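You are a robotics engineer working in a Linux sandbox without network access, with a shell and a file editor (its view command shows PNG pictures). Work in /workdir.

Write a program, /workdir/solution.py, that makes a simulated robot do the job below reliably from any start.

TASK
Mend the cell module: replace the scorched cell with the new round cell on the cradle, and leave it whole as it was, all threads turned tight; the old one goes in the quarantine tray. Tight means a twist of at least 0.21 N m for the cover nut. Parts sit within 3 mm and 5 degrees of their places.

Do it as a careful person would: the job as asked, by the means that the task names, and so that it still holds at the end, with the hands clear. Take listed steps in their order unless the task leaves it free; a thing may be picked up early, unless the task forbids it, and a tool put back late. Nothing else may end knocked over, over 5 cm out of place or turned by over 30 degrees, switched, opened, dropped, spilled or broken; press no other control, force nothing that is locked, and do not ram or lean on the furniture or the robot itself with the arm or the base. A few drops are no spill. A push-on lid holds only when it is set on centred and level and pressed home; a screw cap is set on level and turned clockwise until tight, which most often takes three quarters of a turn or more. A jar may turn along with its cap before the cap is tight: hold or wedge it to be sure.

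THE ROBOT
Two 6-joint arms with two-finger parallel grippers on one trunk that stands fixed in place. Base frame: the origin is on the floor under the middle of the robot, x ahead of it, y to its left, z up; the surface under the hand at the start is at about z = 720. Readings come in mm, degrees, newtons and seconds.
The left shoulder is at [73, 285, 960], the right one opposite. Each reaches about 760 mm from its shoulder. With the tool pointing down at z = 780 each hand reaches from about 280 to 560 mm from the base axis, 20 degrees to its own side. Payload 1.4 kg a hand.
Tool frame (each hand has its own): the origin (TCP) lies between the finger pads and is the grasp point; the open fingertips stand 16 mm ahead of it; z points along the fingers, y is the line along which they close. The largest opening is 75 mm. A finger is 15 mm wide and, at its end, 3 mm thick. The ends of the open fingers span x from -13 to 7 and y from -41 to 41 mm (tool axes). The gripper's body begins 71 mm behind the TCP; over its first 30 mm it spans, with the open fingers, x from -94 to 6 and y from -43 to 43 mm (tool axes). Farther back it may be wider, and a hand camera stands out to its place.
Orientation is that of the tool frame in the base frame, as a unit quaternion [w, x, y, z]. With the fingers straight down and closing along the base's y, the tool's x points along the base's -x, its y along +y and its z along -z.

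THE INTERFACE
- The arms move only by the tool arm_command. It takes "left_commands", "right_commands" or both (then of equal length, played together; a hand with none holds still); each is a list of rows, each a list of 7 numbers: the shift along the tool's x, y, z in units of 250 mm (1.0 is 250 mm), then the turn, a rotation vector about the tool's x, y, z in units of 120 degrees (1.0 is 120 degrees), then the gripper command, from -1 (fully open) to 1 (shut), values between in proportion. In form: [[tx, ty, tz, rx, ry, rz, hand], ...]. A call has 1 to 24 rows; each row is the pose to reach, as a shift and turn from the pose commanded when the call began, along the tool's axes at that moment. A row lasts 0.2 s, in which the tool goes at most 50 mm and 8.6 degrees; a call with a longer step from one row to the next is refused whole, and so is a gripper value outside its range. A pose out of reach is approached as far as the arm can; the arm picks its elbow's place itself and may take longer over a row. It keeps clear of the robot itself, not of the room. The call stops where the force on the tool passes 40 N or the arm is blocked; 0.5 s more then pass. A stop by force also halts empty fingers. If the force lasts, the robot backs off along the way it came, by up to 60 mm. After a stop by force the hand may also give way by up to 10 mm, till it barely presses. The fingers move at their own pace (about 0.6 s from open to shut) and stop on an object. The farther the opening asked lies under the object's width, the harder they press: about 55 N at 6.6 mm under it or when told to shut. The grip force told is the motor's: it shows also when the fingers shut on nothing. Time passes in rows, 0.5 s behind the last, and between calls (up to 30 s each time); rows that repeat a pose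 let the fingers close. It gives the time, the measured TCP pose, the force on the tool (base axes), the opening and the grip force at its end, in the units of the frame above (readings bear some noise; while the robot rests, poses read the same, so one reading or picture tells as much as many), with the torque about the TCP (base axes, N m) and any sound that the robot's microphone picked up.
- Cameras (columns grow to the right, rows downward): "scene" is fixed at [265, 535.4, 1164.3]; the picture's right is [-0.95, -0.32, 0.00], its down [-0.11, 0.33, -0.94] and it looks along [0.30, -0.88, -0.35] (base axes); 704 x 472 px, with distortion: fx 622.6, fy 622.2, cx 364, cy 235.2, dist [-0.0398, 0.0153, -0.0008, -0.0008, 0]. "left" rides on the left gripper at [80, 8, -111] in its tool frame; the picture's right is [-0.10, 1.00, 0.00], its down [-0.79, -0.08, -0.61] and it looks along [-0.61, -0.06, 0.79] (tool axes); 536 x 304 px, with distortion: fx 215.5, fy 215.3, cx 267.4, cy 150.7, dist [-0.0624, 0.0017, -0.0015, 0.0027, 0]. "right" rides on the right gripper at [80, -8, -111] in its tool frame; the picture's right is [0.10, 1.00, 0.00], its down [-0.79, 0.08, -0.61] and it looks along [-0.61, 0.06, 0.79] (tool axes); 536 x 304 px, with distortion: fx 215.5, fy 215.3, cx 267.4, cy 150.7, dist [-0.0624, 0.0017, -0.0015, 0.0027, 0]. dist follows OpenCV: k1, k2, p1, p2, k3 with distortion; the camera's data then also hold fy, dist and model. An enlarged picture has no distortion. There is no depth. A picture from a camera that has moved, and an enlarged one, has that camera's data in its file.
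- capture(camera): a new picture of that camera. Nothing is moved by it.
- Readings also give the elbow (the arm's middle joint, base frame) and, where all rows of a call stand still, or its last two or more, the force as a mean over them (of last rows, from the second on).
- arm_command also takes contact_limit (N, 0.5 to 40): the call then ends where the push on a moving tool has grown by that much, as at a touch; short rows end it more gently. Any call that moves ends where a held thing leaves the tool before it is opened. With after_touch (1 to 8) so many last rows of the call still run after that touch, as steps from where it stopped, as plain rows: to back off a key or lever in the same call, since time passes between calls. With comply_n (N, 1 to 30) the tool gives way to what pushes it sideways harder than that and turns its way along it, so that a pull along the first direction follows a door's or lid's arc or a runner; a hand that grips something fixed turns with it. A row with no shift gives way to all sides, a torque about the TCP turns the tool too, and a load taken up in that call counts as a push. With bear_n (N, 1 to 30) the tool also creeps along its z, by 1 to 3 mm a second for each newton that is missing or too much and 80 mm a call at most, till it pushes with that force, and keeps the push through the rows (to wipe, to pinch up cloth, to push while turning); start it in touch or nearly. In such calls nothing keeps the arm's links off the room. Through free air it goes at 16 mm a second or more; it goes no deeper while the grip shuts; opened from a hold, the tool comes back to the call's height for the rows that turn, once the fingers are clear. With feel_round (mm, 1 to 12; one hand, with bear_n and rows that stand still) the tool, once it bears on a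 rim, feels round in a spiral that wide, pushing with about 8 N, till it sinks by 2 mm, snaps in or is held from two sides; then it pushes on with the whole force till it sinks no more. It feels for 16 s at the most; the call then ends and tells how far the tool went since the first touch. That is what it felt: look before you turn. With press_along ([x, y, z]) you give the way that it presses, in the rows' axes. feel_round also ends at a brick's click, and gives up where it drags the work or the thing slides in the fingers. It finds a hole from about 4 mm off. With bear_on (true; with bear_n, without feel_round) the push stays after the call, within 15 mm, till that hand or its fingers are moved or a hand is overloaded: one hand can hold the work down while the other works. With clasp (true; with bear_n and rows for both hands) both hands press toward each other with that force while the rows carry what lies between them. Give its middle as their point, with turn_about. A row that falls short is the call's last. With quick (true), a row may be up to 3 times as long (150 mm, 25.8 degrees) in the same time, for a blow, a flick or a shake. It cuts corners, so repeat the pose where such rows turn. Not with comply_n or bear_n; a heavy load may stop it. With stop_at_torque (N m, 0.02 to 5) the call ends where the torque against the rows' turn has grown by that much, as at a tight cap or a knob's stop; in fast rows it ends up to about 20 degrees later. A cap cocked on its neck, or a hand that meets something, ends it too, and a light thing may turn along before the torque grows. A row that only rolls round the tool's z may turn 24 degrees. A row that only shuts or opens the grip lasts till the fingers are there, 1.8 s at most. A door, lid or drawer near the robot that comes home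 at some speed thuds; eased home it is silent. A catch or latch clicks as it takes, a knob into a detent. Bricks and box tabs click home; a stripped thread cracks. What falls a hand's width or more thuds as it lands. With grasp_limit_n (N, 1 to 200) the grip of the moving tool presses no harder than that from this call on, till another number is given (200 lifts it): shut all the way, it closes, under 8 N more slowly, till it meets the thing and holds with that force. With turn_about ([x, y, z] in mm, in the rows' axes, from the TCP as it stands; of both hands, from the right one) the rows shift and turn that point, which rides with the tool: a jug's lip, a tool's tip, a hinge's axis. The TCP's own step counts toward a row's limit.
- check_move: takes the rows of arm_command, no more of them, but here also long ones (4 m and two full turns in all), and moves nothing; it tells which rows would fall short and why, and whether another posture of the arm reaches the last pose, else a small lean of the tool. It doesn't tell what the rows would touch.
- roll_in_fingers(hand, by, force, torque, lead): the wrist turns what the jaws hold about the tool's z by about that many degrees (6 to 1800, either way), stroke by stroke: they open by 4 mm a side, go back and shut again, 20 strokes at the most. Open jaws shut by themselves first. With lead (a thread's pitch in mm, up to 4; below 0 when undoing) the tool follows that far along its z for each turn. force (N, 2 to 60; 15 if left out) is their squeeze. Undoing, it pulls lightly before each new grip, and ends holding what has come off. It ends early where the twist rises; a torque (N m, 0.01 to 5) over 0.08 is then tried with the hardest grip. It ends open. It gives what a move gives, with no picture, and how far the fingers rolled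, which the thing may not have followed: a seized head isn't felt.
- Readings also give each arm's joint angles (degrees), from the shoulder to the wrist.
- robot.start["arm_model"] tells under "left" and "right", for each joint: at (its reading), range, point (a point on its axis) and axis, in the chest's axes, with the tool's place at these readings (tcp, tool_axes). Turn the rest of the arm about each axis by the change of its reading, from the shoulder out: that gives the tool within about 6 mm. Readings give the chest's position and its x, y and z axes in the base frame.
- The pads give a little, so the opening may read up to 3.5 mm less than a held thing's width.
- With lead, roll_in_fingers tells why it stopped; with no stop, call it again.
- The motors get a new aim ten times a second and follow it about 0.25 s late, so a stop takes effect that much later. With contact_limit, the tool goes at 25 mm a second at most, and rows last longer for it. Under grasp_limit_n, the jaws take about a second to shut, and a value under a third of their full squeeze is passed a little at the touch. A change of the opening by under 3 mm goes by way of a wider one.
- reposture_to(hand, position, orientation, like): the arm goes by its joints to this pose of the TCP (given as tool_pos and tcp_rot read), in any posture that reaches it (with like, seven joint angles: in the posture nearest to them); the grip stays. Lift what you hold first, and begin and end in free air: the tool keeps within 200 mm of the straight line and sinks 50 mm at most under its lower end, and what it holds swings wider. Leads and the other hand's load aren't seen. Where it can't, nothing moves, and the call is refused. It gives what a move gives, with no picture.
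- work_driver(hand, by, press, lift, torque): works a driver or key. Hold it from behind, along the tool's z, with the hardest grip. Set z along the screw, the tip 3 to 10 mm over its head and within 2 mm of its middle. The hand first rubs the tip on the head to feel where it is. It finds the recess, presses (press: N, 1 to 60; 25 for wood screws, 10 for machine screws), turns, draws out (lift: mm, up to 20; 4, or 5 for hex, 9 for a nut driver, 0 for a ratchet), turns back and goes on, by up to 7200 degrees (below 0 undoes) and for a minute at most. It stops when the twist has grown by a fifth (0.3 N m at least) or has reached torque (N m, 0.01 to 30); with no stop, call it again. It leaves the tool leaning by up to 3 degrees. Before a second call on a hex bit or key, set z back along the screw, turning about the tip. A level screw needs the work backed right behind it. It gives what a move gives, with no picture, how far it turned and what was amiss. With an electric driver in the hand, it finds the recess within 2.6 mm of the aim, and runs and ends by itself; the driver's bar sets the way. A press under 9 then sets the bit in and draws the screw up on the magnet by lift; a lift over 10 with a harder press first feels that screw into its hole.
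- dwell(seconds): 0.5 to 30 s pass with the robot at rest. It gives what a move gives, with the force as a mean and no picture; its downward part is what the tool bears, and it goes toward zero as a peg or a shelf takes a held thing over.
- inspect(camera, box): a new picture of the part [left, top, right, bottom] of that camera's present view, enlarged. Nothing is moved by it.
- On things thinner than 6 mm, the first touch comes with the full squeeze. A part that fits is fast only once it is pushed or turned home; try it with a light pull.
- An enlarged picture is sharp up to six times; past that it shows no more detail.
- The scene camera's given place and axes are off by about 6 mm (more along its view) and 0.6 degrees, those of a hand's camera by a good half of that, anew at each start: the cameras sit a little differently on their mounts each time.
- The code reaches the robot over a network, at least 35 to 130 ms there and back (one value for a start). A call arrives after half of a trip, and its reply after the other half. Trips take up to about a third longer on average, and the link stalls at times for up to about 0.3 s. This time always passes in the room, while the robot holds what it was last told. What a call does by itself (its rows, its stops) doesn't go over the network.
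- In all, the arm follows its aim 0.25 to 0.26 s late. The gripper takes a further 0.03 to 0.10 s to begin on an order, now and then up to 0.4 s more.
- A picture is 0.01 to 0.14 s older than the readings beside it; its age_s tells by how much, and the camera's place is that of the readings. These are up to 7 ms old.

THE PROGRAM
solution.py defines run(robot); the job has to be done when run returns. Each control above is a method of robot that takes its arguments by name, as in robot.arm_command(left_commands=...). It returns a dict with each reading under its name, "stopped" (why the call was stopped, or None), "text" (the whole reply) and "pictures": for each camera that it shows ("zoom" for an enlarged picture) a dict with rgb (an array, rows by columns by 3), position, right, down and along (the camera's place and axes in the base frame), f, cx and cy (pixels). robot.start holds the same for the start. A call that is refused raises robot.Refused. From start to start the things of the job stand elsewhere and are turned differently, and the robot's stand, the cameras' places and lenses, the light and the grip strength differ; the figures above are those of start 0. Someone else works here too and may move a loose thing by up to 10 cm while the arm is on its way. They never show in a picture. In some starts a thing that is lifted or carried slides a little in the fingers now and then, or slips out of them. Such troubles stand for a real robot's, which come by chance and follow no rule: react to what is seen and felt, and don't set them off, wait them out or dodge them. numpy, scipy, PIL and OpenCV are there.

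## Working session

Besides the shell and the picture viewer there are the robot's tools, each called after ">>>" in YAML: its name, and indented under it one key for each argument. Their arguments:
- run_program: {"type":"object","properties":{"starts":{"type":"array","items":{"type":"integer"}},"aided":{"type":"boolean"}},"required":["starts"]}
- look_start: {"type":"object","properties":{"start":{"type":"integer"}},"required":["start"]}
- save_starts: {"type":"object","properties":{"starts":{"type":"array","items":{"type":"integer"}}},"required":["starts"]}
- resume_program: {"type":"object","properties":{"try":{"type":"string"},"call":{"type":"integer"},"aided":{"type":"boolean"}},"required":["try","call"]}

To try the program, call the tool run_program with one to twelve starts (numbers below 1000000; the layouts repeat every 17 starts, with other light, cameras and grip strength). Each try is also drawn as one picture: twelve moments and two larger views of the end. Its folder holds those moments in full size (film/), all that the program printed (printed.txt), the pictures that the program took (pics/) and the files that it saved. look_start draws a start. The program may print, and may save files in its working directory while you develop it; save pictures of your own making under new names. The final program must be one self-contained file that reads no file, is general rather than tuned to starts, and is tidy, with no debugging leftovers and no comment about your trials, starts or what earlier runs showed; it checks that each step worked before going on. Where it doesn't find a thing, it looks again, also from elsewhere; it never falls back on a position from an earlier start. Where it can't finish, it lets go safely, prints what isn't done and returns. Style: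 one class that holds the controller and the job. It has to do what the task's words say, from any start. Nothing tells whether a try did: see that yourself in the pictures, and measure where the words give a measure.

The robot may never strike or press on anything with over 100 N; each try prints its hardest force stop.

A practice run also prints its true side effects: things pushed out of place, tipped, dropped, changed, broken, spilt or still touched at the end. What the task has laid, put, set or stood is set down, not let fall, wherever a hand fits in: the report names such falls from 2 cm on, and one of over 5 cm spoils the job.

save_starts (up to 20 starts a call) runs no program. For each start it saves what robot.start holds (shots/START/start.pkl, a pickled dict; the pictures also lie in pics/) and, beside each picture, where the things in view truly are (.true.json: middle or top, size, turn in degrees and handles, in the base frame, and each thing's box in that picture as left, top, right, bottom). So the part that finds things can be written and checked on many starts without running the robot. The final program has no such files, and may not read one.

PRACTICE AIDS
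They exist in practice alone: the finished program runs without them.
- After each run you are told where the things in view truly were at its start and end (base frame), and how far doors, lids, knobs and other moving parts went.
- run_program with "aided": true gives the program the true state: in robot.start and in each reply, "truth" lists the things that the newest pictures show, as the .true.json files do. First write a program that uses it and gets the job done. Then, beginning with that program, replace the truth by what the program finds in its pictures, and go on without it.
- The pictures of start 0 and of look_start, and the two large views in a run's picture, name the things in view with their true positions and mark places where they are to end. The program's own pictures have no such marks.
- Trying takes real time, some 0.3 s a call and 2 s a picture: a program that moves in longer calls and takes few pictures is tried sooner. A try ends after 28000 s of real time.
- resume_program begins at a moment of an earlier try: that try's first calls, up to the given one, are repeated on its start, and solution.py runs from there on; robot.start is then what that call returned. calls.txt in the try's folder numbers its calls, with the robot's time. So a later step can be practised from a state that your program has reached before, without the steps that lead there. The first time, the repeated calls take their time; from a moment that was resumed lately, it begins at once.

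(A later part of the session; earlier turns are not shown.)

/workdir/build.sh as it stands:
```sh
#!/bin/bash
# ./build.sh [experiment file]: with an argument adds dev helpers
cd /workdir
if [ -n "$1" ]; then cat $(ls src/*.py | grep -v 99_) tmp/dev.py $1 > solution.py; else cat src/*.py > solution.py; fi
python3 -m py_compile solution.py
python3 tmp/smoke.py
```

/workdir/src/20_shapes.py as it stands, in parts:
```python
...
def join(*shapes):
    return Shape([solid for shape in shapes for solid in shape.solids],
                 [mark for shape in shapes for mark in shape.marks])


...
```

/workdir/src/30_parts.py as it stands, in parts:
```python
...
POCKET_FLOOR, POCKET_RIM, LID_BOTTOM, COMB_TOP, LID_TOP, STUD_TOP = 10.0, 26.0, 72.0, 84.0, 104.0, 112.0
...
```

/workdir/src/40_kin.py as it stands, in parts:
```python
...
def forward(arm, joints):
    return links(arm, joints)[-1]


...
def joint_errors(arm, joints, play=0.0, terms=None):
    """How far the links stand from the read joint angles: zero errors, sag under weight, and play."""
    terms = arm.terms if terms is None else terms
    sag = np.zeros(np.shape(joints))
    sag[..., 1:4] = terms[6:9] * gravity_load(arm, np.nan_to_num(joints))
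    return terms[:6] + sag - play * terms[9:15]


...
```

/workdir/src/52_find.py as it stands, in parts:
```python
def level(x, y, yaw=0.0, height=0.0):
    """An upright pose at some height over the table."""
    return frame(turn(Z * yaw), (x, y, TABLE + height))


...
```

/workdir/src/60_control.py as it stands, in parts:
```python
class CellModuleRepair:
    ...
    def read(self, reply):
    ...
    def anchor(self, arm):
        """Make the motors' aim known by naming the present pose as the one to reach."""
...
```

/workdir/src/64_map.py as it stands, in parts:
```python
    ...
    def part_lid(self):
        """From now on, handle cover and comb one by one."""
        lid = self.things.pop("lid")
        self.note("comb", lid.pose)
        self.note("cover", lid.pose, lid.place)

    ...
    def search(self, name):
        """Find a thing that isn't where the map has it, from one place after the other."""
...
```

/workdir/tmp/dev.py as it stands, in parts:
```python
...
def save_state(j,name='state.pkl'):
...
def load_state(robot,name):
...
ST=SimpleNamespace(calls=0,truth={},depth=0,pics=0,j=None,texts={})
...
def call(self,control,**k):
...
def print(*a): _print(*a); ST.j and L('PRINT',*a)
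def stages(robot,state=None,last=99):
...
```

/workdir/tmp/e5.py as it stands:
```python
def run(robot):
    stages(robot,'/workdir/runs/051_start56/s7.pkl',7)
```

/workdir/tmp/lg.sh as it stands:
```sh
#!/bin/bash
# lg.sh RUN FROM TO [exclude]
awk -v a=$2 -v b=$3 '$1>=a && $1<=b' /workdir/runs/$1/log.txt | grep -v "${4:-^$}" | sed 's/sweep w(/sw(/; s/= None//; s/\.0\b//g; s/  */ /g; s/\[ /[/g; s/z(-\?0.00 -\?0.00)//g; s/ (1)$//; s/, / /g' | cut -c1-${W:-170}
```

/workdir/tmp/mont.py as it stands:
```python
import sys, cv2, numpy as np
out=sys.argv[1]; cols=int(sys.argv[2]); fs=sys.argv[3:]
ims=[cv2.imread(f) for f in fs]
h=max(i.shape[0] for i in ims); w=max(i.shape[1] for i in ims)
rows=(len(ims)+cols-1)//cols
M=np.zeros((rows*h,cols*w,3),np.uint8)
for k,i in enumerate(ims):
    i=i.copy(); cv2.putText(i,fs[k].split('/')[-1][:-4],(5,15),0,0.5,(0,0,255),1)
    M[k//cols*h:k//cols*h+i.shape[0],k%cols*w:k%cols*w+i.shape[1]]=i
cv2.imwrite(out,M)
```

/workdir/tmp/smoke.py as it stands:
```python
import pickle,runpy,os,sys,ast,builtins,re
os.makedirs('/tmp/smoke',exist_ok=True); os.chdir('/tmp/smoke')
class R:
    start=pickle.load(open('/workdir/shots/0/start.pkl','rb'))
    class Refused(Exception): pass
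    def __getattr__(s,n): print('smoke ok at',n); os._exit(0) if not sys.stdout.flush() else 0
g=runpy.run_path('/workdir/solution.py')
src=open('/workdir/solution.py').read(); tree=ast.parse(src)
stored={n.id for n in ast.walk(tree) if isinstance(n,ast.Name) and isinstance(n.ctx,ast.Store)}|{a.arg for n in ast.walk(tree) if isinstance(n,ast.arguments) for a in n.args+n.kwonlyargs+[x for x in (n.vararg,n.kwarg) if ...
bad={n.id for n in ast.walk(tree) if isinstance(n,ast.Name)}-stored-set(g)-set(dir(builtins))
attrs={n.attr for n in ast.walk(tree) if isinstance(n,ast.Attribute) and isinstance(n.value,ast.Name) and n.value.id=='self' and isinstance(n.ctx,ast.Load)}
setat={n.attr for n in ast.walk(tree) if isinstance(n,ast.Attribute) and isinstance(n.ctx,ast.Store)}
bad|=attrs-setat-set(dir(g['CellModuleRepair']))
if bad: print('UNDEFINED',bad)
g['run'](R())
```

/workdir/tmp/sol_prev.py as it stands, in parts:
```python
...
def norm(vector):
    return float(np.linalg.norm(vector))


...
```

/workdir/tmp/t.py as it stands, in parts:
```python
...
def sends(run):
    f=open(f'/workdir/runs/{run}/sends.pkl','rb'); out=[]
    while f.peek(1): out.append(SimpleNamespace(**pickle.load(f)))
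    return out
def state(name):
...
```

```bash
cd /workdir; cat > tmp/sl2.py <<'E'
import sys,re,glob,numpy as np
for d in sorted(glob.glob('runs/04[0-2]*')+glob.glob('runs/051*')+glob.glob('runs/03[2-9]*')):
    try: L=open(d+'/log.txt').read().split('\n')
    except Exception: continue
    cur=None; out=[]
    for l in L:
        m=re.search(r'close \w (lid|\w+ cell|\w+ nut) G\((\S+)',l)
        if m: cur=m.group(1); seq=[]; out.append((cur,float(m.group(2)),seq))
        m=re.search(r'check_hold \w = (\w+) .*mid\[([^\]]*)\] ax\[([^\]]*)\].*model\[([^\]]*)\]',l)
        if m and cur: seq.append(np.array(m.group(2).split(),float))
        if 'slipped out' in l or 'left the tool' in l and 'PRINT' in l: seq.append(None)
    txt=[];ev=False
    for cur,g,seq in out:
        if not seq: continue
        s=''
        for a,b in zip(seq,seq[1:]):
            if a is not None and b is not None and np.linalg.norm(a-b)>2.5: s+='+%.0f'%np.linalg.norm(a-b); ev=True
        f='X' if seq[0] is None else '%.0f,%.0f'%tuple(seq[0][[0,2]])
        if seq[-1] is None and len(seq)>1: s+='X'
        if seq[-1] is None: ev=True
        if seq[0] is not None and (cur=='lid' and seq[0][2]>6 or 'nut' in cur and seq[0][2]>13.5): ev=True
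        txt.append(cur.split()[-1][0]+f+s)
    if ev: print(d[5:],' '.join(txt)[:170])
E
python3 tmp/sl2.py
```

```text
032_start0 n-3,15 n-2,11 l-3,3 c8,23
032_start2 n2,11 n-3,11 l-2,-1 c-4,30 c-5,11+3 c5,17 c-3,31 l-2,3 l-1,3 l-1,2
036_start0 n-2,12 n-4,10 l-4,3 c7,25 c-5,14 c-1,32 c-3,30 l-7,3 n-1,14 n-3,15
036_start14 n-4,10 n-4,11 l-5,2 c-1,31 c-5,14 c-3,30 l-3,2 l-7,3 l-7,2 n-4,15 n-2,13
036_start8 n-3,10 n5,11 l-4,2 c6,21+4 c-3,9 c7,18 c0,29 l-4,3 n-3,13 n1,16
038_start8 n1,16
039_start14 c-8,12 c-0,33 l-4,2 n-4,15
040_start21 n4,14 n-1,12 l-2,1 c7,20 c-4,31 c-1,10 c8,17 c-4,33 l-2,2 n-0,16+3 n-3,16 n-3,17
040_start23 n0,13 n0,13 l-1,1 c5,18+3 c-2,9 c-11,17+6 c-3,32 l-3,1+3 n-2,16 n0,14
040_start24 n3,13 n-4,14 l-3,-1+6 c6,28 c-7,13 c6,15+4 c-2,32 l-3,1 n-0,16 n-4,15
040_start25 n-0,9 n5,9 l-2,4 c7,19 c-5,8 c-0,12 c1,30 l-4,0 n-4,14 n2,15
041_start20 n3,13 n-3,11 l-1,-1 c8,20 c-5,15 c2,30 l-2,0 n0,14 n-3,13
041_start22 n-3,12 n-3,12 l-4,4 c7,24 c0,13 c6,28 l-4,3 n-2,16 n-4,14
041_start26 n-1,10+3 n-3,11 l-4,0 c5,14 c0,13 c-3,9 c7,17 c-3,31 l-2,-0+5 l-4,3 n-2,14 n-2,13
041_start27 n-3,9 n-2,12 l-1,1 c6,23 c-8,11 c5,17 c-4,31 l-2,2 n-1,14 n-3,16
041_start28 n-1,11 n-2,17+3 l-4,-1 c6,27 c-1,12 c-2,31 l-2,-1 n-2,14 n2,14
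041_start29 n-2,10 n2,9 l-3,2 c-3,29 c-4,31 c-3,8 c8,17 c-2,30 l-4,1 n-3,14 n-2,15
041_start30 n-3,12 n1,12 l-3,-1 c8,23 c-4,10+3 c8,18 c-3,33 l-4,1 n-0,14 n1,15
042_start32 n-3,11 n1,11 l-3,4 c8,18 c-6,14 c2,31 l-5,2 n-1,13 n-0,15
042_start33 n-4,11 n1,17 l-3,1 c9,24 c-5,12 c-4,30 l-3,2 n-2,15 n-1,14
042_start34 n-2,12 n-2,12 l-5,4 c8,19+4 c-8,13 c-3,32 l-4,3 n-1,15 n-2,13
042_start35 n-0,13 n-2,13 l-2,2 c7,25 c-6,15 c-2,30 l-4,0 n-1,17 n-0,14
042_start36 n-1,10+3 n-2,11 l-1,2 c-3,30 c0,13 c8,16 c-2,31 l-1,3 n-3,13 n-4,15
042_start38 n-1,13 n-3,9 l-4,3 c7,16 c-2,12 c7,17 c-3,31 l-6,7 n-4,18 n-4,13
042_start40 n-2,13 n-3,13 l-3,1 c8,22 c-5,10 c5,18 c5,29 l-2,1 n-3,14+3 n-4,14
042_start41 n2,14 n-2,12 l-1,1 c7,25 c-1,5 c7,18 c-4,33 l-1,2 l-1,1 l-0,1 n2,14 n-3,13 n-2,14
042_start42 n-2,11 n-0,12+7 l-4,4 c8,18 c-0,8 c-4,10 c5,20 c5,29 l-3,2+5 l-3,3 n-3,14 n2,15
042_start49 n-4,10 n3,12 l-4,3 c6,17 c-8,13 c1,29 l-3,4 n-4,13 n0,16
042_start50 n-4,12 n-2,13+3 l-4,1 c8,26 c-5,13 c-3,34 l-4,0 n-3,16 n-2,14
051_start55 n1,13 n-2,10 l-2,0 c5,16 c-2,10 c0,14 c-5,30 l-2,-1 n-1,16 n-2,16
051_start56 n-2,13 n-1,11 l-4,3 c8,23 c-0,13 c4,28 l3,17+6 l-5,4 l-4,3 n-1,14+3 n-3,14
051_start57 n-2,14 n1,12 l-2,0 c6,19 c-3,10 c5,19 c-2,34+3 l-4,0 n-2,15 n-1,16
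051_start58 n-4,26 n1,11 l-1,1 c8,24 c-10,13 c1,14 c-4,31 l-1,0 n4,14 n-2,14
051_start59 n-2,10 n-0,11+12 l-4,2 c8,18 c-2,9 c-1,16 c5,29 l-5,4 n-2,13 n5,13
051_start60 n-2,10 n-2,11 l-4,0 c7,26 c-3,11 c-3,10+4 c7,15 c-2,31 l-4,2 n-4,15 n-2,14+3
051_start61 n-4,9+4 n-3,12 l-1,1 c8,22 c-6,9+4 cX cX c0,12 c-2,30 l-1,1 n-2,13 n-2,14+3
051_start62 n-4,10 n-2,20 l-1,0 c9,21 c1,12 c-3,33 l-4,2 n-4,14 n-1,13
051_start63 n-1,11 n1,10 l-2,0+6 c-3,29 c-2,10 c1,13 c-4,30 l-4,3+3 n-1,14 n-3,14
051_start64 n-3,12 n1,13 l-4,1 c8,18 c-3,9 c5,16 c1,30 l-4,1 n-3,11 n1,17
051_start65 n-3,12 n-4,11+3 l-5,4 c7,27 c-3,14 c0,30 l-2,5 n-2,14 n-2,14
051_start66 n-2,10 n3,12 l-4,2+3 c6,19 c7,15 c1,31 l-3,4 n-2,13 n0,13
```

```bash
cd /workdir; ./build.sh tmp/e5.py >/dev/null; cat > tmp/b5.py <<'E'
import sys; sys.path.insert(0,'tmp')
from t import *
j=state('052_start56/s7'); arm=j.arms[1]
for d in sends('052_start56'):
    if 355<=d.call<=363:
        P=lambda q: forward(arm,q+joint_errors(arm,q))[:3,3].round(1)
        print(d.call,d.by[-2:],len(d.aims),P(d.before),P(d.after),'aim',P(d.aims[-1]),d.F,d.gap,d.gap1,d.t)
E
python3 tmp/b5.py; cd runs/052_start56;  python3 ../../tmp/mont.py /workdir/tmp/m.png 3 v352_comb.jpg v359_held.jpg v361_held.jpg v362_module.jpg v369_place.jpg v375_comb.jpg; tail -3 calls.txt | cut -c1-200; ls film
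```

```text
355 ['close', 'grip'] 1 [350.6 -23.9 737.3] [350.8 -23.7 737.4] aim [354.1 -20.1 733.9] [-4.8 -4.8  2.3] 74.8 53.7 769.0
356 ['slide', 'follow'] 3 [350.8 -23.7 737.4] [353.1 -25.2 747.6] aim [362.6 -15.5 765.5] [-2.2  0.  -5.7] 53.7 53.7 770.2
357 ['slide', 'follow'] 4 [353.1 -25.2 747.6] [350.6 -24.6 756.8] aim [356.2 -14.1 773.9] [ 0.6 -0.1 -6.8] 53.7 53.7 771.5
358 ['slide', 'follow'] 4 [350.6 -24.6 756.8] [351.4 -26.7 766. ] aim [361.4 -16.  785.5] [-0.9 -0.1 -5.6] 53.7 53.7 772.9
360 ['travel', 'follow'] 11 [351.4 -26.7 766. ] [383.7 -23.1 864.2] aim [392.6 -17.3 888.7] [-1.2  0.5 -5.9] 53.7 53.7 775.8
363 ['slide', 'follow'] 20 [383.7 -23.1 864.2] [479.8 -23.2 862.3] aim [499.2 -25.5 863.7] [10.9  5.7  0.5] 53.7 41.6 780.0
379 800.8 s arm_command
380 802.7 s arm_command
381 803.9 s arm_command
00_0s.png
01_36s.png
02_78s.png
03_119s.png
04_168s.png
05_230s.png
06_274s.png
07_343s.png
08_431s.png
09_536s.png
10_659s.png
11_804s.png
```

View /workdir/tmp/m.png

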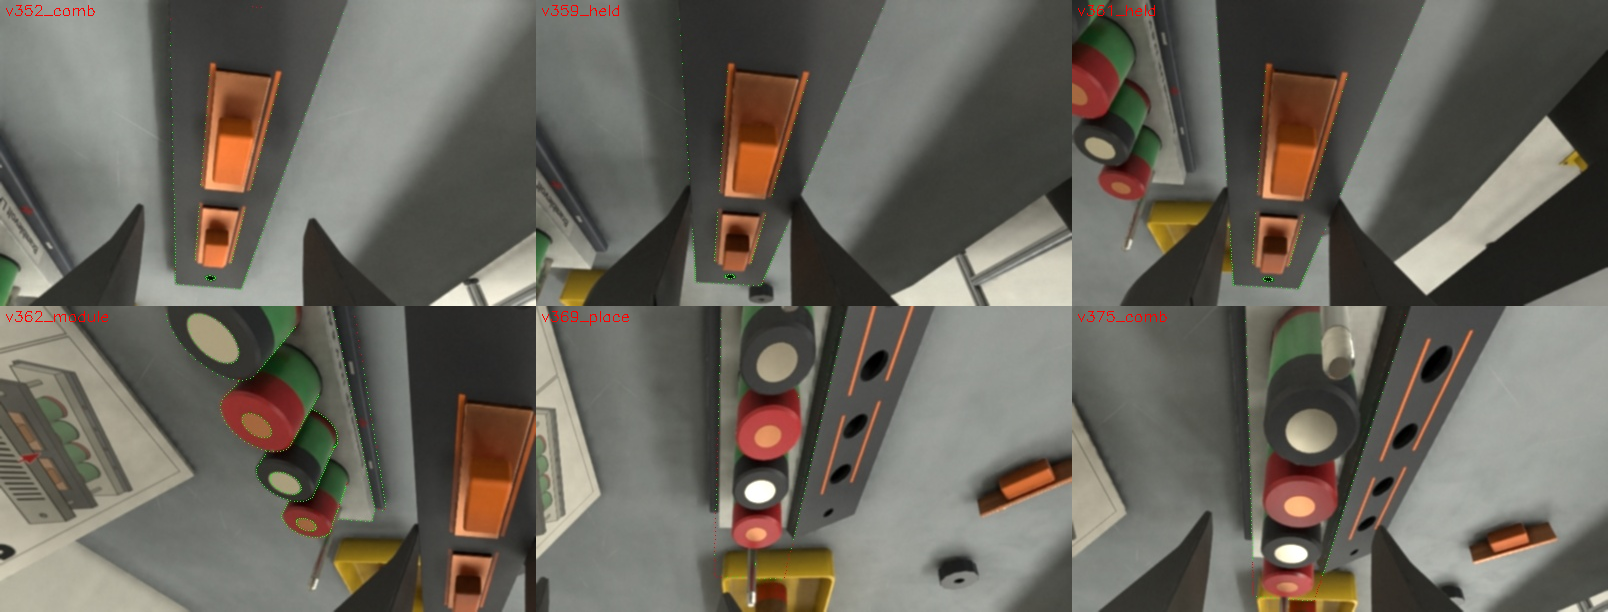

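```bash
cd /workdir; grep "===== 7" runs/042_start41/log.txt; cat > tmp/e5.py <<'E'
def run(robot):
    j=load_state(robot,'/workdir/runs/042_start41/s7.pkl'); ST.j=j; ST.calls=451
    j.call('dwell',seconds=0.5)
    for a in j.arms: j.anchor(a)
    j.things['lid'].pose=level(457,478,-88,-LID_BOTTOM); j.part_lid(); j.calls=ST.calls; save_state(j,'a.pkl')
    stages(robot,'a.pkl',7)
E
./build.sh tmp/e5.py
```

```text
424 918s  ===== 7 putting the lid back
smoke ok at dwell
```

>>> resume_program:
  try: "042_start41"
  call: 451
  aided: true

```text
start 41: the program ran to its end; ended at 1600 s after 438 calls; force stops 0; side effects: none; picture: runs/053_start41/film.png
truly, at the start (base frame, mm): module base middle [551.0, 154.0, 776.0], turned -128.0 degrees; round cell middle [586.0, 199.0, 765.0], turned -128.0 degrees; round cell middle [540.0, 139.0, 765.0], turned -128.0 degrees; round cell middle [517.0, 110.0, 765.0], turned -128.0 degrees; round cell middle [664.0, -82.0, 741.0], turned -29.0 degrees; cell comb middle [551.0, 154.0, 798.0], turned -128.0 degrees; module cover middle [551.0, 154.0, 814.0], turned -128.0 degrees; cover nut middle [609.0, 228.0, 833.0], turned -128.0 degrees; cover nut middle [494.0, 80.0, 833.0], turned -128.0 degrees; scorched cell middle [563.0, 169.0, 765.0], turned -128.0 degrees; bin top [625.0, 355.0, 724.0], turned -90.0 degrees; quarantine tray middle [625.0, 355.0, 737.0], turned -90.0 degrees
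truly, at the end (base frame, mm): module base middle [546.0, 156.0, 776.0], turned -128.0 degrees; round cell middle [581.0, 201.0, 765.0], turned -128.0 degrees; round cell middle [534.0, 142.0, 765.0], turned -128.0 degrees; round cell middle [511.0, 112.0, 765.0], turned -128.0 degrees; round cell middle [557.0, 171.0, 765.0], turned 0.0 degrees; cell comb middle [546.0, 156.0, 798.0], turned -128.0 degrees; contact bridge middle [569.0, 185.0, 810.0], turned -129.0 degrees; contact bridge middle [523.0, 126.0, 810.0], turned -128.0 degrees; module cover middle [546.0, 155.0, 814.0], turned -128.0 degrees; cover nut middle [487.0, 272.0, 729.0], turned 168.0 degrees; cover nut middle [409.0, 4.0, 729.0], turned -61.0 degrees; scorched cell middle [629.0, 354.0, 759.0], turned -170.0 degrees; bin top [625.0, 355.0, 724.0], turned -90.0 degrees; quarantine tray middle [625.0, 355.0, 737.0], turned -90.0 degrees; cradle middle [663.0, -82.0, 726.0], turned -118.0 degrees; leaflet middle [849.0, 29.0, 853.0], turned -96.0 degrees
Trouble with putting the lid back: the module is nowhere to be seen
Trouble with putting the lid back: the right arm met something on its way
done to 8 call 889 t 1599.2
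```

```bash
cd /workdir; W=190 tmp/lg.sh 053_start41 450 900 "settle\|hover\|line_up>"
```

```text
453 952s anchor L
454 953s anchor R
454 953s part_lid>
454 953s ===== 7 putting the lid back
454 953s lay_aside> cover [20]
454 953s plan cover [587] [20] = plan L G(-180 w54) <375 225 636 h-88.4 > final True legs 1 (0)
454 953s take> L cover G(-180 w54)
457 960s examine L cover = <454.4 477.9 649.1 h-88.1 z(0.01 -0.03)> [1.00 237] T[469 476 744] y-88 t1
468 972s close L cover G(-180 w54) gap 53.6 50
472 976s check_hold L = True [1.00 183] mid[-3.2 0.2 8.2] ax[-0. -0.01 -1. ] gap 53.6 model[454.5 476.1 774.9] T[467 476 774] y-88 t1
472 976s take = True (18)
474 980s check_hold L = True [1.00 183] mid[-3.2 0.2 8.4] ax[-0. -0.01 -1. ] gap 53.6 model[373.4 227.4 758.2] T[383 230 758] y-88 t1
474 980s set_down> L <375 225 636 h-88.4 >
478 987s lower L = -0.3 err[3.3 0.4 -0.3] F[-6.6 2. 8. ] (3)
478 987s release> L
483 993s examine L cover = <376.7 225.2 637 h-88.4 z(0.01 0.00)> [1.00 238] T[387 228 730] y-88 t0
483 993s plan comb [1] [20] = plan L G(-175 w54) <536.8 155.2 720 h-128.4 > final True legs 1 (0)
483 993s take> L comb G(-175 w54)
487 1002s examine L comb = <452.3 474.1 646.1 h-89.1 z(0.01 -0.00)> [0.84 158] T[465 474 726] y-89 t0
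496 1014s close L comb G(-175 w54) gap 54 50
500 1018s check_hold L = True [0.88 107] mid[-2.2 0.1 10.4] ax[0.09 -0.01 -1. ] gap 54 model[452.2 474.1 755.6] T[463 474 754] y-89 t0
500 1018s take = True (17)
502 1022s check_hold L = True [0.87 104] mid[-1.7 -0.1 9.8] ax[0.11 -0.01 -0.99] gap 54 model[448. 225.7 853.5] T[456 226 851] y-128 t1
503 1022s examine L module = <536.5 155.3 720 h-128.1 z(0.01 0.00)> [0.90 494] T[546 156 776] y-128 t0
503 1022s mate> L <0 0 0 h0 > 40
507 1036s compare L R = (<-1.9 -1.6 50.6 h0.2 z(0.02 0.01)>) eye[224. 251. 268.] base[0.86 451] part[0.92 119] seen[-0.3 -1.2 122.5] believed[-0.7 -1.1 121.6] rot[-0.2 1.4 0.1]
510 1048s compare L R = (<-1.9 0.4 50.7 h0.7 z(0.02 0.02)>) eye[262. -349. 127.] base[0.98 564] part[0.97 153] seen[-0.1 1.8 122.6] believed[-0.2 -0.1 121.9] rot[-1.1 1.4 0.7]
520 1064s line_up = <536.5 153.3 718.7 h-128.5 z(0.01 0.03)> (17)
521 1065s follow L = True <535.2 153.6 744.8 h-128.6 z(0.01 0.02)> F[4. -2. -0.]
522 1067s follow L = True <536.3 153.1 735.6 h-128.6 z(0.00 0.03)> F[-0. 0. 1.]
523 1068s follow L = True <535.8 152.8 727.2 h-128.6 z(0.00 0.03)> F[0. -0. 1.]
524 1070s follow L = True <536.1 153.1 718.5 h-128.5 z(0.01 0.02)> F[-0. -1. 2.]
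527 1073s lower L = -0.7 err[0.2 -0.9 -0.7] F[-0.7 -0.4 3.2] (3)
527 1073s ease_down L 40 = True (7)
527 1073s release> L
532 1079s examine L module = <535.8 153.7 718.3 h-128.3 z(0.01 0.00)> [0.93 214] T[546 156 776] y-128 t0
533 1079s glance L comb = (<536.5 153.3 718.6 h-128.3 z(0.00 0.01)> 1.4) [0.91 161] T[546 156 798] y-128 t0
533 1079s confirm comb L module<536.8 153.9 720 h-128.3 >
533 1079s check_bridge> left bridge
535 1083s examine L module = <535.5 154.7 719.1 h-128.3 z(0.01 0.00)> [0.72 288] T[546 156 776] y-128 t0
536 1083s glance L left bridge = (<565.7 179.2 725.1 h-130.3 z(0.00 -0.01)> 10.1) [0.95 61] T[575 179 814] y-130 t0
539 1093s examine L module = <538.1 157.2 719.5 h-127.8 z(0.02 -0.02)> [0.80 445] T[546 156 776] y-128 t0
540 1093s glance L left bridge = (<566.2 178.5 724.3 h-132.3 z(0.01 0.00)> 9) [0.84 46] T[575 179 814] y-130 t0
543 1105s examine R module = <537.8 159.4 721.3 h-128.2 z(0.00 -0.01)> [0.72 362] T[546 156 776] y-128 t0
544 1105s glance R left bridge = (<567 184 724.2 h-129.7 z(0.01 -0.01)> 9.1) [0.93 51] T[575 179 814] y-130 t0
547 1114s examine R module = <536.9 157.9 718.3 h-128 z(0.00 -0.01)> [0.76 334] T[546 156 776] y-128 t0
548 1114s glance R left bridge = (<567.5 180.8 719.3 h-130.3 z(0.00 -0.01)> 9.4) [0.95 61] T[575 179 814] y-130 t0
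548 1114s plan left bridge [1] [20] = plan L G(-165 w14) <560.4 186.3 720 h-128 > final True legs 1 (0)
548 1114s take> L left bridge G(-165 w14)
553 1128s examine L left bridge = <566.4 177.9 722.7 h-130.2 z(-0.00 0.01)> [0.97 62] T[575 179 814] y-130 t0
557 1134s close L left bridge G(-165 w14) gap 12.9 50
561 1137s check_hold L = True [0.89 24] mid[-5.3 -0. 19.1] ax[0.29 0. -0.96] gap 12.9 model[567.9 177.4 831.3] T[576 178 832] y-130 t0
561 1137s take = True (13)
563 1139s check_hold L = True [0.96 26] mid[-5.2 0.1 19.4] ax[0.28 0. -0.96] gap 12.9 model[560.5 186.2 833.4] T[569 187 835] y-128 t2
564 1139s examine L module = <539.2 160 718.3 h-128.3 z(0.02 -0.00)> [0.74 109] T[546 156 776] y-128 t0
564 1139s mate> L <-37.5 0 0 h0 > 3.5
566 1141s compare L L = (<-34.2 0.2 17 h0.8 >) eye[-45. 10. 154.] base[0.70 83] part[0.96 27] seen[-34.3 0.3 97.5] believed[-37.4 -0.6 92.5] rot[0.1 -0. 0.6]
575 1151s line_up = <565.8 192.8 717 h-128.9 > (11)
577 1154s lower L = 3.7 err[4.1 -0.6 3.7] F[5.8 -3.6 6.2] (2)
577 1154s ease_down L 3.5 = True (2)
577 1154s release> L
582 1160s examine L module [0.64 189] T[546 156 776] y-128 t0
582 1160s search> module
689 1240s PRINT Trouble with putting the lid back: the module is nowhere to be seen
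689 1240s recover>
690 1242s anchor L
692 1244s anchor R
693 1245s look_over_module>
697 1256s examine L module = <537.9 154.7 720.4 h-127.9 z(0.01 -0.01)> [0.79 457] T[546 156 776] y-128 t0
698 1256s glance L comb = (<538.2 154.3 720.2 h-128.2 z(0.01 -0.01)> 0.4) [0.96 167] T[546 156 798] y-128 t0
698 1256s confirm comb L module<538.6 153.8 720 h-127.9 >
699 1256s glance L left bridge = (<569.5 191.9 723.8 h-129.5 z(0.02 -0.01)> 12.7) [1.00 57] T[578 193 814] y-129 t0
701 1260s examine L module = <537.1 156.8 719.1 h-127.8 z(0.01 -0.02)> [0.81 461] T[546 156 776] y-128 t0
702 1260s glance L left bridge = (<567.9 194.3 723.8 h-129.6 z(0.02 -0.01)> 12.3) [0.91 53] T[578 193 814] y-129 t0
702 1260s confirm left bridge L table<569.4 193 723.6 h-129.6 > (4)
703 1260s glance L right bridge = (<512.9 128.7 720.5 h-128.1 z(0.01 -0.02)> 1.7) [0.91 53] T[523 126 810] y-128 t0
703 1260s confirm right bridge L module<514.9 125.8 720 h-127.8 >
703 1260s plan left bridge [1] [20] = plan L G(-165 w14) <560.9 185.1 720 h-127.8 > final True legs 1 (0)
703 1260s take> L left bridge G(-165 w14)
706 1268s examine L left bridge = <569.8 191.2 723.4 h-128.5 z(-0.00 0.01)> [1.00 64] T[578 193 814] y-129 t0
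714 1278s close L left bridge G(-165 w14) gap 12.9 50
718 1281s check_hold L = True [0.81 22] mid[-4.7 0.1 19.4] ax[0.27 0.01 -0.96] gap 12.9 model[568.3 192.2 829.5] T[577 193 831] y-128 t0
718 1281s take = True (15)
720 1284s check_hold L = True [0.96 26] mid[-4.3 -0.3 19.5] ax[0.28 0.01 -0.96] gap 12.9 model[559.9 186.4 833.7] T[568 186 835] y-128 t1
721 1284s examine L module = <534.8 154.9 717.3 h-128.2 z(0.01 -0.01)> [0.74 107] T[546 156 776] y-128 t0
721 1284s mate> L <-37.5 0 0 h0 > 3.5
723 1285s compare L L = (<-34.6 -1.7 14.3 h0.3 z(-0.01 0.00)>) eye[-44. 10. 154.] base[0.82 102] part[0.89 24] seen[-35. -1.6 94.8] believed[-37.9 -1.5 92.1] rot[0.3 0. 0.2]
726 1289s line_up = <560.7 185.8 718.3 h-128.4 > (5)
729 1293s lower L = -0.7 err[-0.6 -0.7 -0.7] F[4.1 -4.1 6.9] (3)
729 1293s ease_down L 3.5 = True (3)
729 1293s release> L
734 1299s examine L module = <535.8 154.8 720.5 h-128.2 z(0.03 0.01)> [0.76 230] T[546 156 776] y-128 t0
735 1299s glance L left bridge = (<563.2 183.1 720.7 h-128.3 z(-0.02 0.01)> 1) [0.75 48] T[570 185 810] y-129 t0
735 1299s confirm left bridge L module<561.2 184.7 720 h-128.2 >
735 1299s check_bridge> left bridge
737 1304s examine L module = <538.4 155.9 718 h-128.4 > [0.76 291] T[546 156 776] y-128 t0
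738 1304s glance L left bridge = (<561 183.2 722.1 h-128.2 z(0.01 0.02)> 2.1) [0.75 48] T[570 185 810] y-129 t0
741 1314s examine L module = <536.3 158.9 719.1 h-127.5 z(0.02 -0.02)> [0.89 417] T[546 156 776] y-128 t0
742 1314s glance L left bridge = (<552.8 183.8 724 h-131.9 z(0.02 0.02)> 7.3) [0.94 33] T[570 185 810] y-129 t0
745 1326s examine R module = <538.9 158.7 720.5 h-128.4 z(0.00 -0.01)> [0.84 333] T[546 156 776] y-128 t0
746 1326s glance R left bridge = (<563.4 187.1 720.3 h-132.7 z(-0.01 0.01)> 0.6) [0.83 44] T[570 185 810] y-129 t0
749 1334s examine R module = <536.9 154.3 719 h-128.5 z(0.01 -0.01)> [0.90 333] T[546 156 776] y-128 t0
750 1334s glance R left bridge = (<558.4 180.5 721.1 h-130.6 z(0.02 0.03)> 1.7) [0.73 40] T[570 185 810] y-129 t0
750 1334s check_bridge> right bridge
754 1345s examine L module = <537 154.3 720.2 h-128 z(0.01 -0.01)> [0.87 513] T[546 156 776] y-128 t0
755 1345s glance L right bridge = (<510.9 125.9 721.1 h-128.4 > 4.5) [0.74 42] T[523 126 810] y-128 t0
757 1352s examine L module = <537.9 157.5 718.1 h-128.2 > [0.73 371] T[546 156 776] y-128 t0
758 1352s glance L right bridge = (<511.4 125.8 739.2 h-128.3 z(0.01 -0.01)> 19.6) [0.70 45] T[523 126 810] y-128 t0
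761 1363s examine R module = <540.3 161 718.6 h-128.4 z(0.00 -0.02)> [0.84 340] T[546 156 776] y-128 t0
762 1363s glance R right bridge = (<516 130.2 718.9 h-128.5 z(-0.01 -0.00)> 2.3) [0.89 39] T[523 126 810] y-128 t0
765 1371s examine R module = <537.6 159.2 719.3 h-127.9 z(0.01 -0.02)> [0.91 497] T[546 156 776] y-128 t0
766 1371s glance R right bridge = (<510.8 129.2 721.2 h-128.6 z(0.01 0.01)> 4.4) [0.92 34] T[523 126 810] y-128 t0
766 1371s plan cover [1] [20] = plan L G(180 w54) <538.3 158 720 h-127.9 > final True legs 1 (0)
766 1371s take> L cover G(180 w54)
770 1382s examine L cover = <376.6 225.3 636.1 h-88.3 z(0.01 0.01)> [1.00 239] T[387 228 730] y-88 t0
776 1390s close L cover G(180 w54) gap 53.6 50
780 1394s check_hold L = True [1.00 184] mid[-2.4 0. 9.1] ax[0. -0. -1.] gap 53.6 model[377.8 226.6 761.7] T[387 228 761] y-88 t0
780 1394s take = True (14)
782 1398s check_hold L = True [0.97 181] mid[-2.8 0.1 9.4] ax[0.01 0. -1. ] gap 53.6 model[454.5 225.4 871. ] T[463 226 870] y-128 t2
783 1398s examine L module = <535.3 154.6 720.2 h-128.1 z(0.02 -0.01)> [0.81 311] T[546 156 776] y-128 t0
783 1398s mate> L <0 0 0 h0 > 28
786 1409s compare L R = (<2.9 1.8 45.9 h0.5 z(0.01 -0.02)>) eye[341. -8. 241.] base[0.92 89] part[0.98 138] seen[3.9 0.3 129.9] believed[-1.3 0.3 125.3] rot[0.5 0.3 0.4]
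788 1416s compare L R = (<-0.3 3.5 43.7 h0.1 z(0.02 -0.02)>) eye[257. 214. 129.] base[0.85 459] part[0.72 99] seen[1.6 2.1 127.6] believed[-0.9 0.9 125.6] rot[0.4 0.9 0. ]
789 1422s TEXT right hand out of reach approached as far as the arm can: row 18 (row 18: the arm would meet the other arm; short by 14 mm and 6 degrees)
789 1422s PRINT Trouble with putting the lid back: the right arm met something on its way
789 1422s recover>
790 1423s anchor L
790 1423s put_aside> L
792 1429s anchor R
795 1434s check_hold L = True [1.00 185] mid[-2.9 -0. 9.3] ax[0.01 -0. -1. ] gap 53.6 model[450. 475. 760.5] T[461 475 760] y-88 t1
795 1434s set_down> L <450 475 636 h-88.1 >
800 1441s lower L = -1.3 err[1.2 1.1 -1.3] F[1.8 1.5 5.4] (3)
800 1441s release> L
805 1447s examine L cover = <450.1 477 636.6 h-87.9 z(0.01 -0.00)> [1.00 239] T[463 476 730] y-88 t0
806 1448s anchor R
807 1449s look_over_module>
809 1454s examine L module = <536.2 155 720 h-128.2 z(0.02 -0.01)> [0.81 418] T[546 156 776] y-128 t0
810 1454s glance L comb = (<537.3 152.5 718.2 h-128.8 z(0.01 0.01)> 2) [0.97 178] T[546 156 798] y-128 t0
810 1454s confirm comb L module<537.5 154.3 720 h-128.2 >
811 1454s glance L left bridge = (<561.6 182.5 720 h-128.4 z(-0.00 0.01)> 1) [0.98 56] T[570 185 810] y-129 t0
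811 1454s confirm left bridge L module<560.7 183.8 720 h-128.2 >
812 1454s glance L right bridge = (<515.6 126.1 722.1 h-127.7 z(-0.01 -0.01)> 2.2) [0.88 50] T[523 126 810] y-128 t0
812 1454s confirm right bridge L module<514.3 124.9 720 h-128.2 >
812 1454s check_bridge> left bridge
814 1458s examine L module = <536 153.7 718.7 h-128.2 z(0.02 -0.01)> [0.82 370] T[546 156 776] y-128 t0
815 1458s glance L left bridge = (<560.6 182.8 721.2 h-128.4 z(0.01 0.00)> 1.5) [0.98 57] T[570 185 810] y-129 t0
818 1467s examine L module = <537.8 157.9 719.4 h-127.8 z(0.02 -0.02)> [0.87 483] T[546 156 776] y-128 t0
819 1467s glance L left bridge = (None inf) [1.00 34] T[570 185 810] y-129 t0
822 1478s examine R module = <538.3 158 720.9 h-128.3 > [0.75 384] T[546 156 776] y-128 t0
823 1478s glance R left bridge = (<556.3 176.4 726.8 h-129.3 z(0.02 0.03)> 11.2) [0.77 46] T[570 185 810] y-129 t0
826 1486s examine R module = <537.6 155 719.2 h-128.5 z(0.01 -0.00)> [0.94 437] T[546 156 776] y-128 t0
827 1486s glance R left bridge = (<553.3 178.2 723.5 h-132.3 z(0.02 0.03)> 8.6) [1.00 31] T[570 185 810] y-129 t0
827 1486s check_bridge> right bridge
830 1495s examine L module = <536.4 155.7 719.6 h-128 z(0.01 -0.02)> [0.87 519] T[546 156 776] y-128 t0
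831 1495s glance L right bridge = (<510.7 127.1 720.4 h-128.3 > 4.4) [0.79 42] T[523 126 810] y-128 t0
833 1501s examine L module = <536.3 159.1 718.5 h-128.1 z(0.01 -0.01)> [0.77 349] T[546 156 776] y-128 t0
834 1501s glance L right bridge = (<512.2 127.1 719.6 h-129.6 z(0.02 0.00)> 1.4) [0.83 40] T[523 126 810] y-128 t0
837 1512s examine R module = <539.9 160.7 720.2 h-128.4 z(-0.00 -0.01)> [0.81 364] T[546 156 776] y-128 t0
838 1512s glance R right bridge = (<514 133.6 719 h-128.4 z(0.01 -0.02)> 2.4) [0.89 39] T[523 126 810] y-128 t0
841 1521s examine R module = <538 156.1 719.6 h-128.2 z(0.01 -0.01)> [0.89 477] T[546 156 776] y-128 t0
842 1521s glance R right bridge = (<515.3 126.3 719.5 h-128.1 z(0.00 -0.01)> 0.6) [0.83 40] T[523 126 810] y-128 t0
842 1521s plan cover [1] [20] = plan L G(-175 w54) <538.6 155.4 720 h-128.2 > final True legs 1 (0)
842 1521s take> L cover G(-175 w54)
846 1533s examine L cover = <449.2 476.5 635.4 h-87.8 z(0.01 -0.00)> [1.00 240] T[463 476 730] y-88 t0
852 1540s close L cover G(-175 w54) gap 53.6 50
856 1544s check_hold L = True [1.00 181] mid[-2.3 -0.2 11. ] ax[0.09 0. -1. ] gap 53.6 model[451.2 475.9 759.6] T[462 476 759] y-88 t0
856 1544s take = True (14)
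858 1548s check_hold L = True [0.97 176] mid[-2.3 0. 11.2] ax[0.1 0. -1. ] gap 53.6 model[453. 224. 868.6] T[461 224 868] y-128 t1
859 1548s examine L module = <535.3 154.9 719.7 h-128.1 z(0.03 -0.01)> [0.83 313] T[546 156 776] y-128 t0
859 1548s mate> L <0 0 0 h0 > 28
862 1558s line_up = <537.3 154 720 h-128.1 > (3)
863 1559s follow L = True <538.2 154.1 748 h-128.1 z(-0.01 0.00)> F[4. -2. 5.]
864 1563s follow L = True <538.6 153.5 748.6 h-128.2 z(-0.01 0.00)> F[5. -2. -0.]
865 1567s follow L = True <544.3 152.1 748.5 h-128.1 z(-0.03 0.01)> F[-12. 6. 0.]
866 1570s follow L = True <539.5 153.5 747.2 h-128.2 z(-0.01 0.01)> F[1. -0. 4.]
866 1570s ease_down L 28 = False (4)
868 1572s check_hold L = True [0.96 173] mid[-2.3 0. 11.2] ax[0.1 0. -1. ] gap 53.6 model[538.2 154.9 852.5] T[546 155 854] y-128 t1
876 1582s line_up = <537.3 154 720 h-128.1 > (8)
877 1583s follow L = True <536.2 153.9 747.2 h-128.2 > F[4. -1. 6.]
878 1587s follow L = True <537.4 155.6 736.9 h-128.1 > F[9. -6. -1.]
879 1588s follow L = True <538 154.3 730.8 h-128.2 > F[0. -1. 3.]
880 1590s follow L = True <537.5 155.2 721.8 h-128.1 > F[2. -0. 1.]
883 1593s lower L = -0.9 err[0.2 1.1 -0.9] F[6.1 -2.2 5.1] (3)
883 1593s ease_down L 28 = True (7)
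883 1593s release> L
888 1599s examine L module = <536.4 155.1 720.4 h-128.2 z(0.02 -0.00)> [1.00 239] T[546 156 776] y-128 t0
889 1599s glance L cover = (<536.7 155.1 720.4 h-128.2 z(0.01 0.00)> 0.6) [1.00 239] T[546 155 814] y-128 t0
889 1599s confirm cover L module<537.6 155.1 720 h-128.2 >
889 1599s PRINT done to 8 call 889 t 1599.2
```

```bash
cd /workdir/runs/053_start41; python3 ../../tmp/mont.py /workdir/tmp/m.png 3 v535_module.jpg v566_cmp.jpg v582_module.jpg v742_place.jpg v758_place.jpg v823_place.jpg v827_place.jpg v755_place.jpg v783_module.jpg
```

```text
(no output)
```

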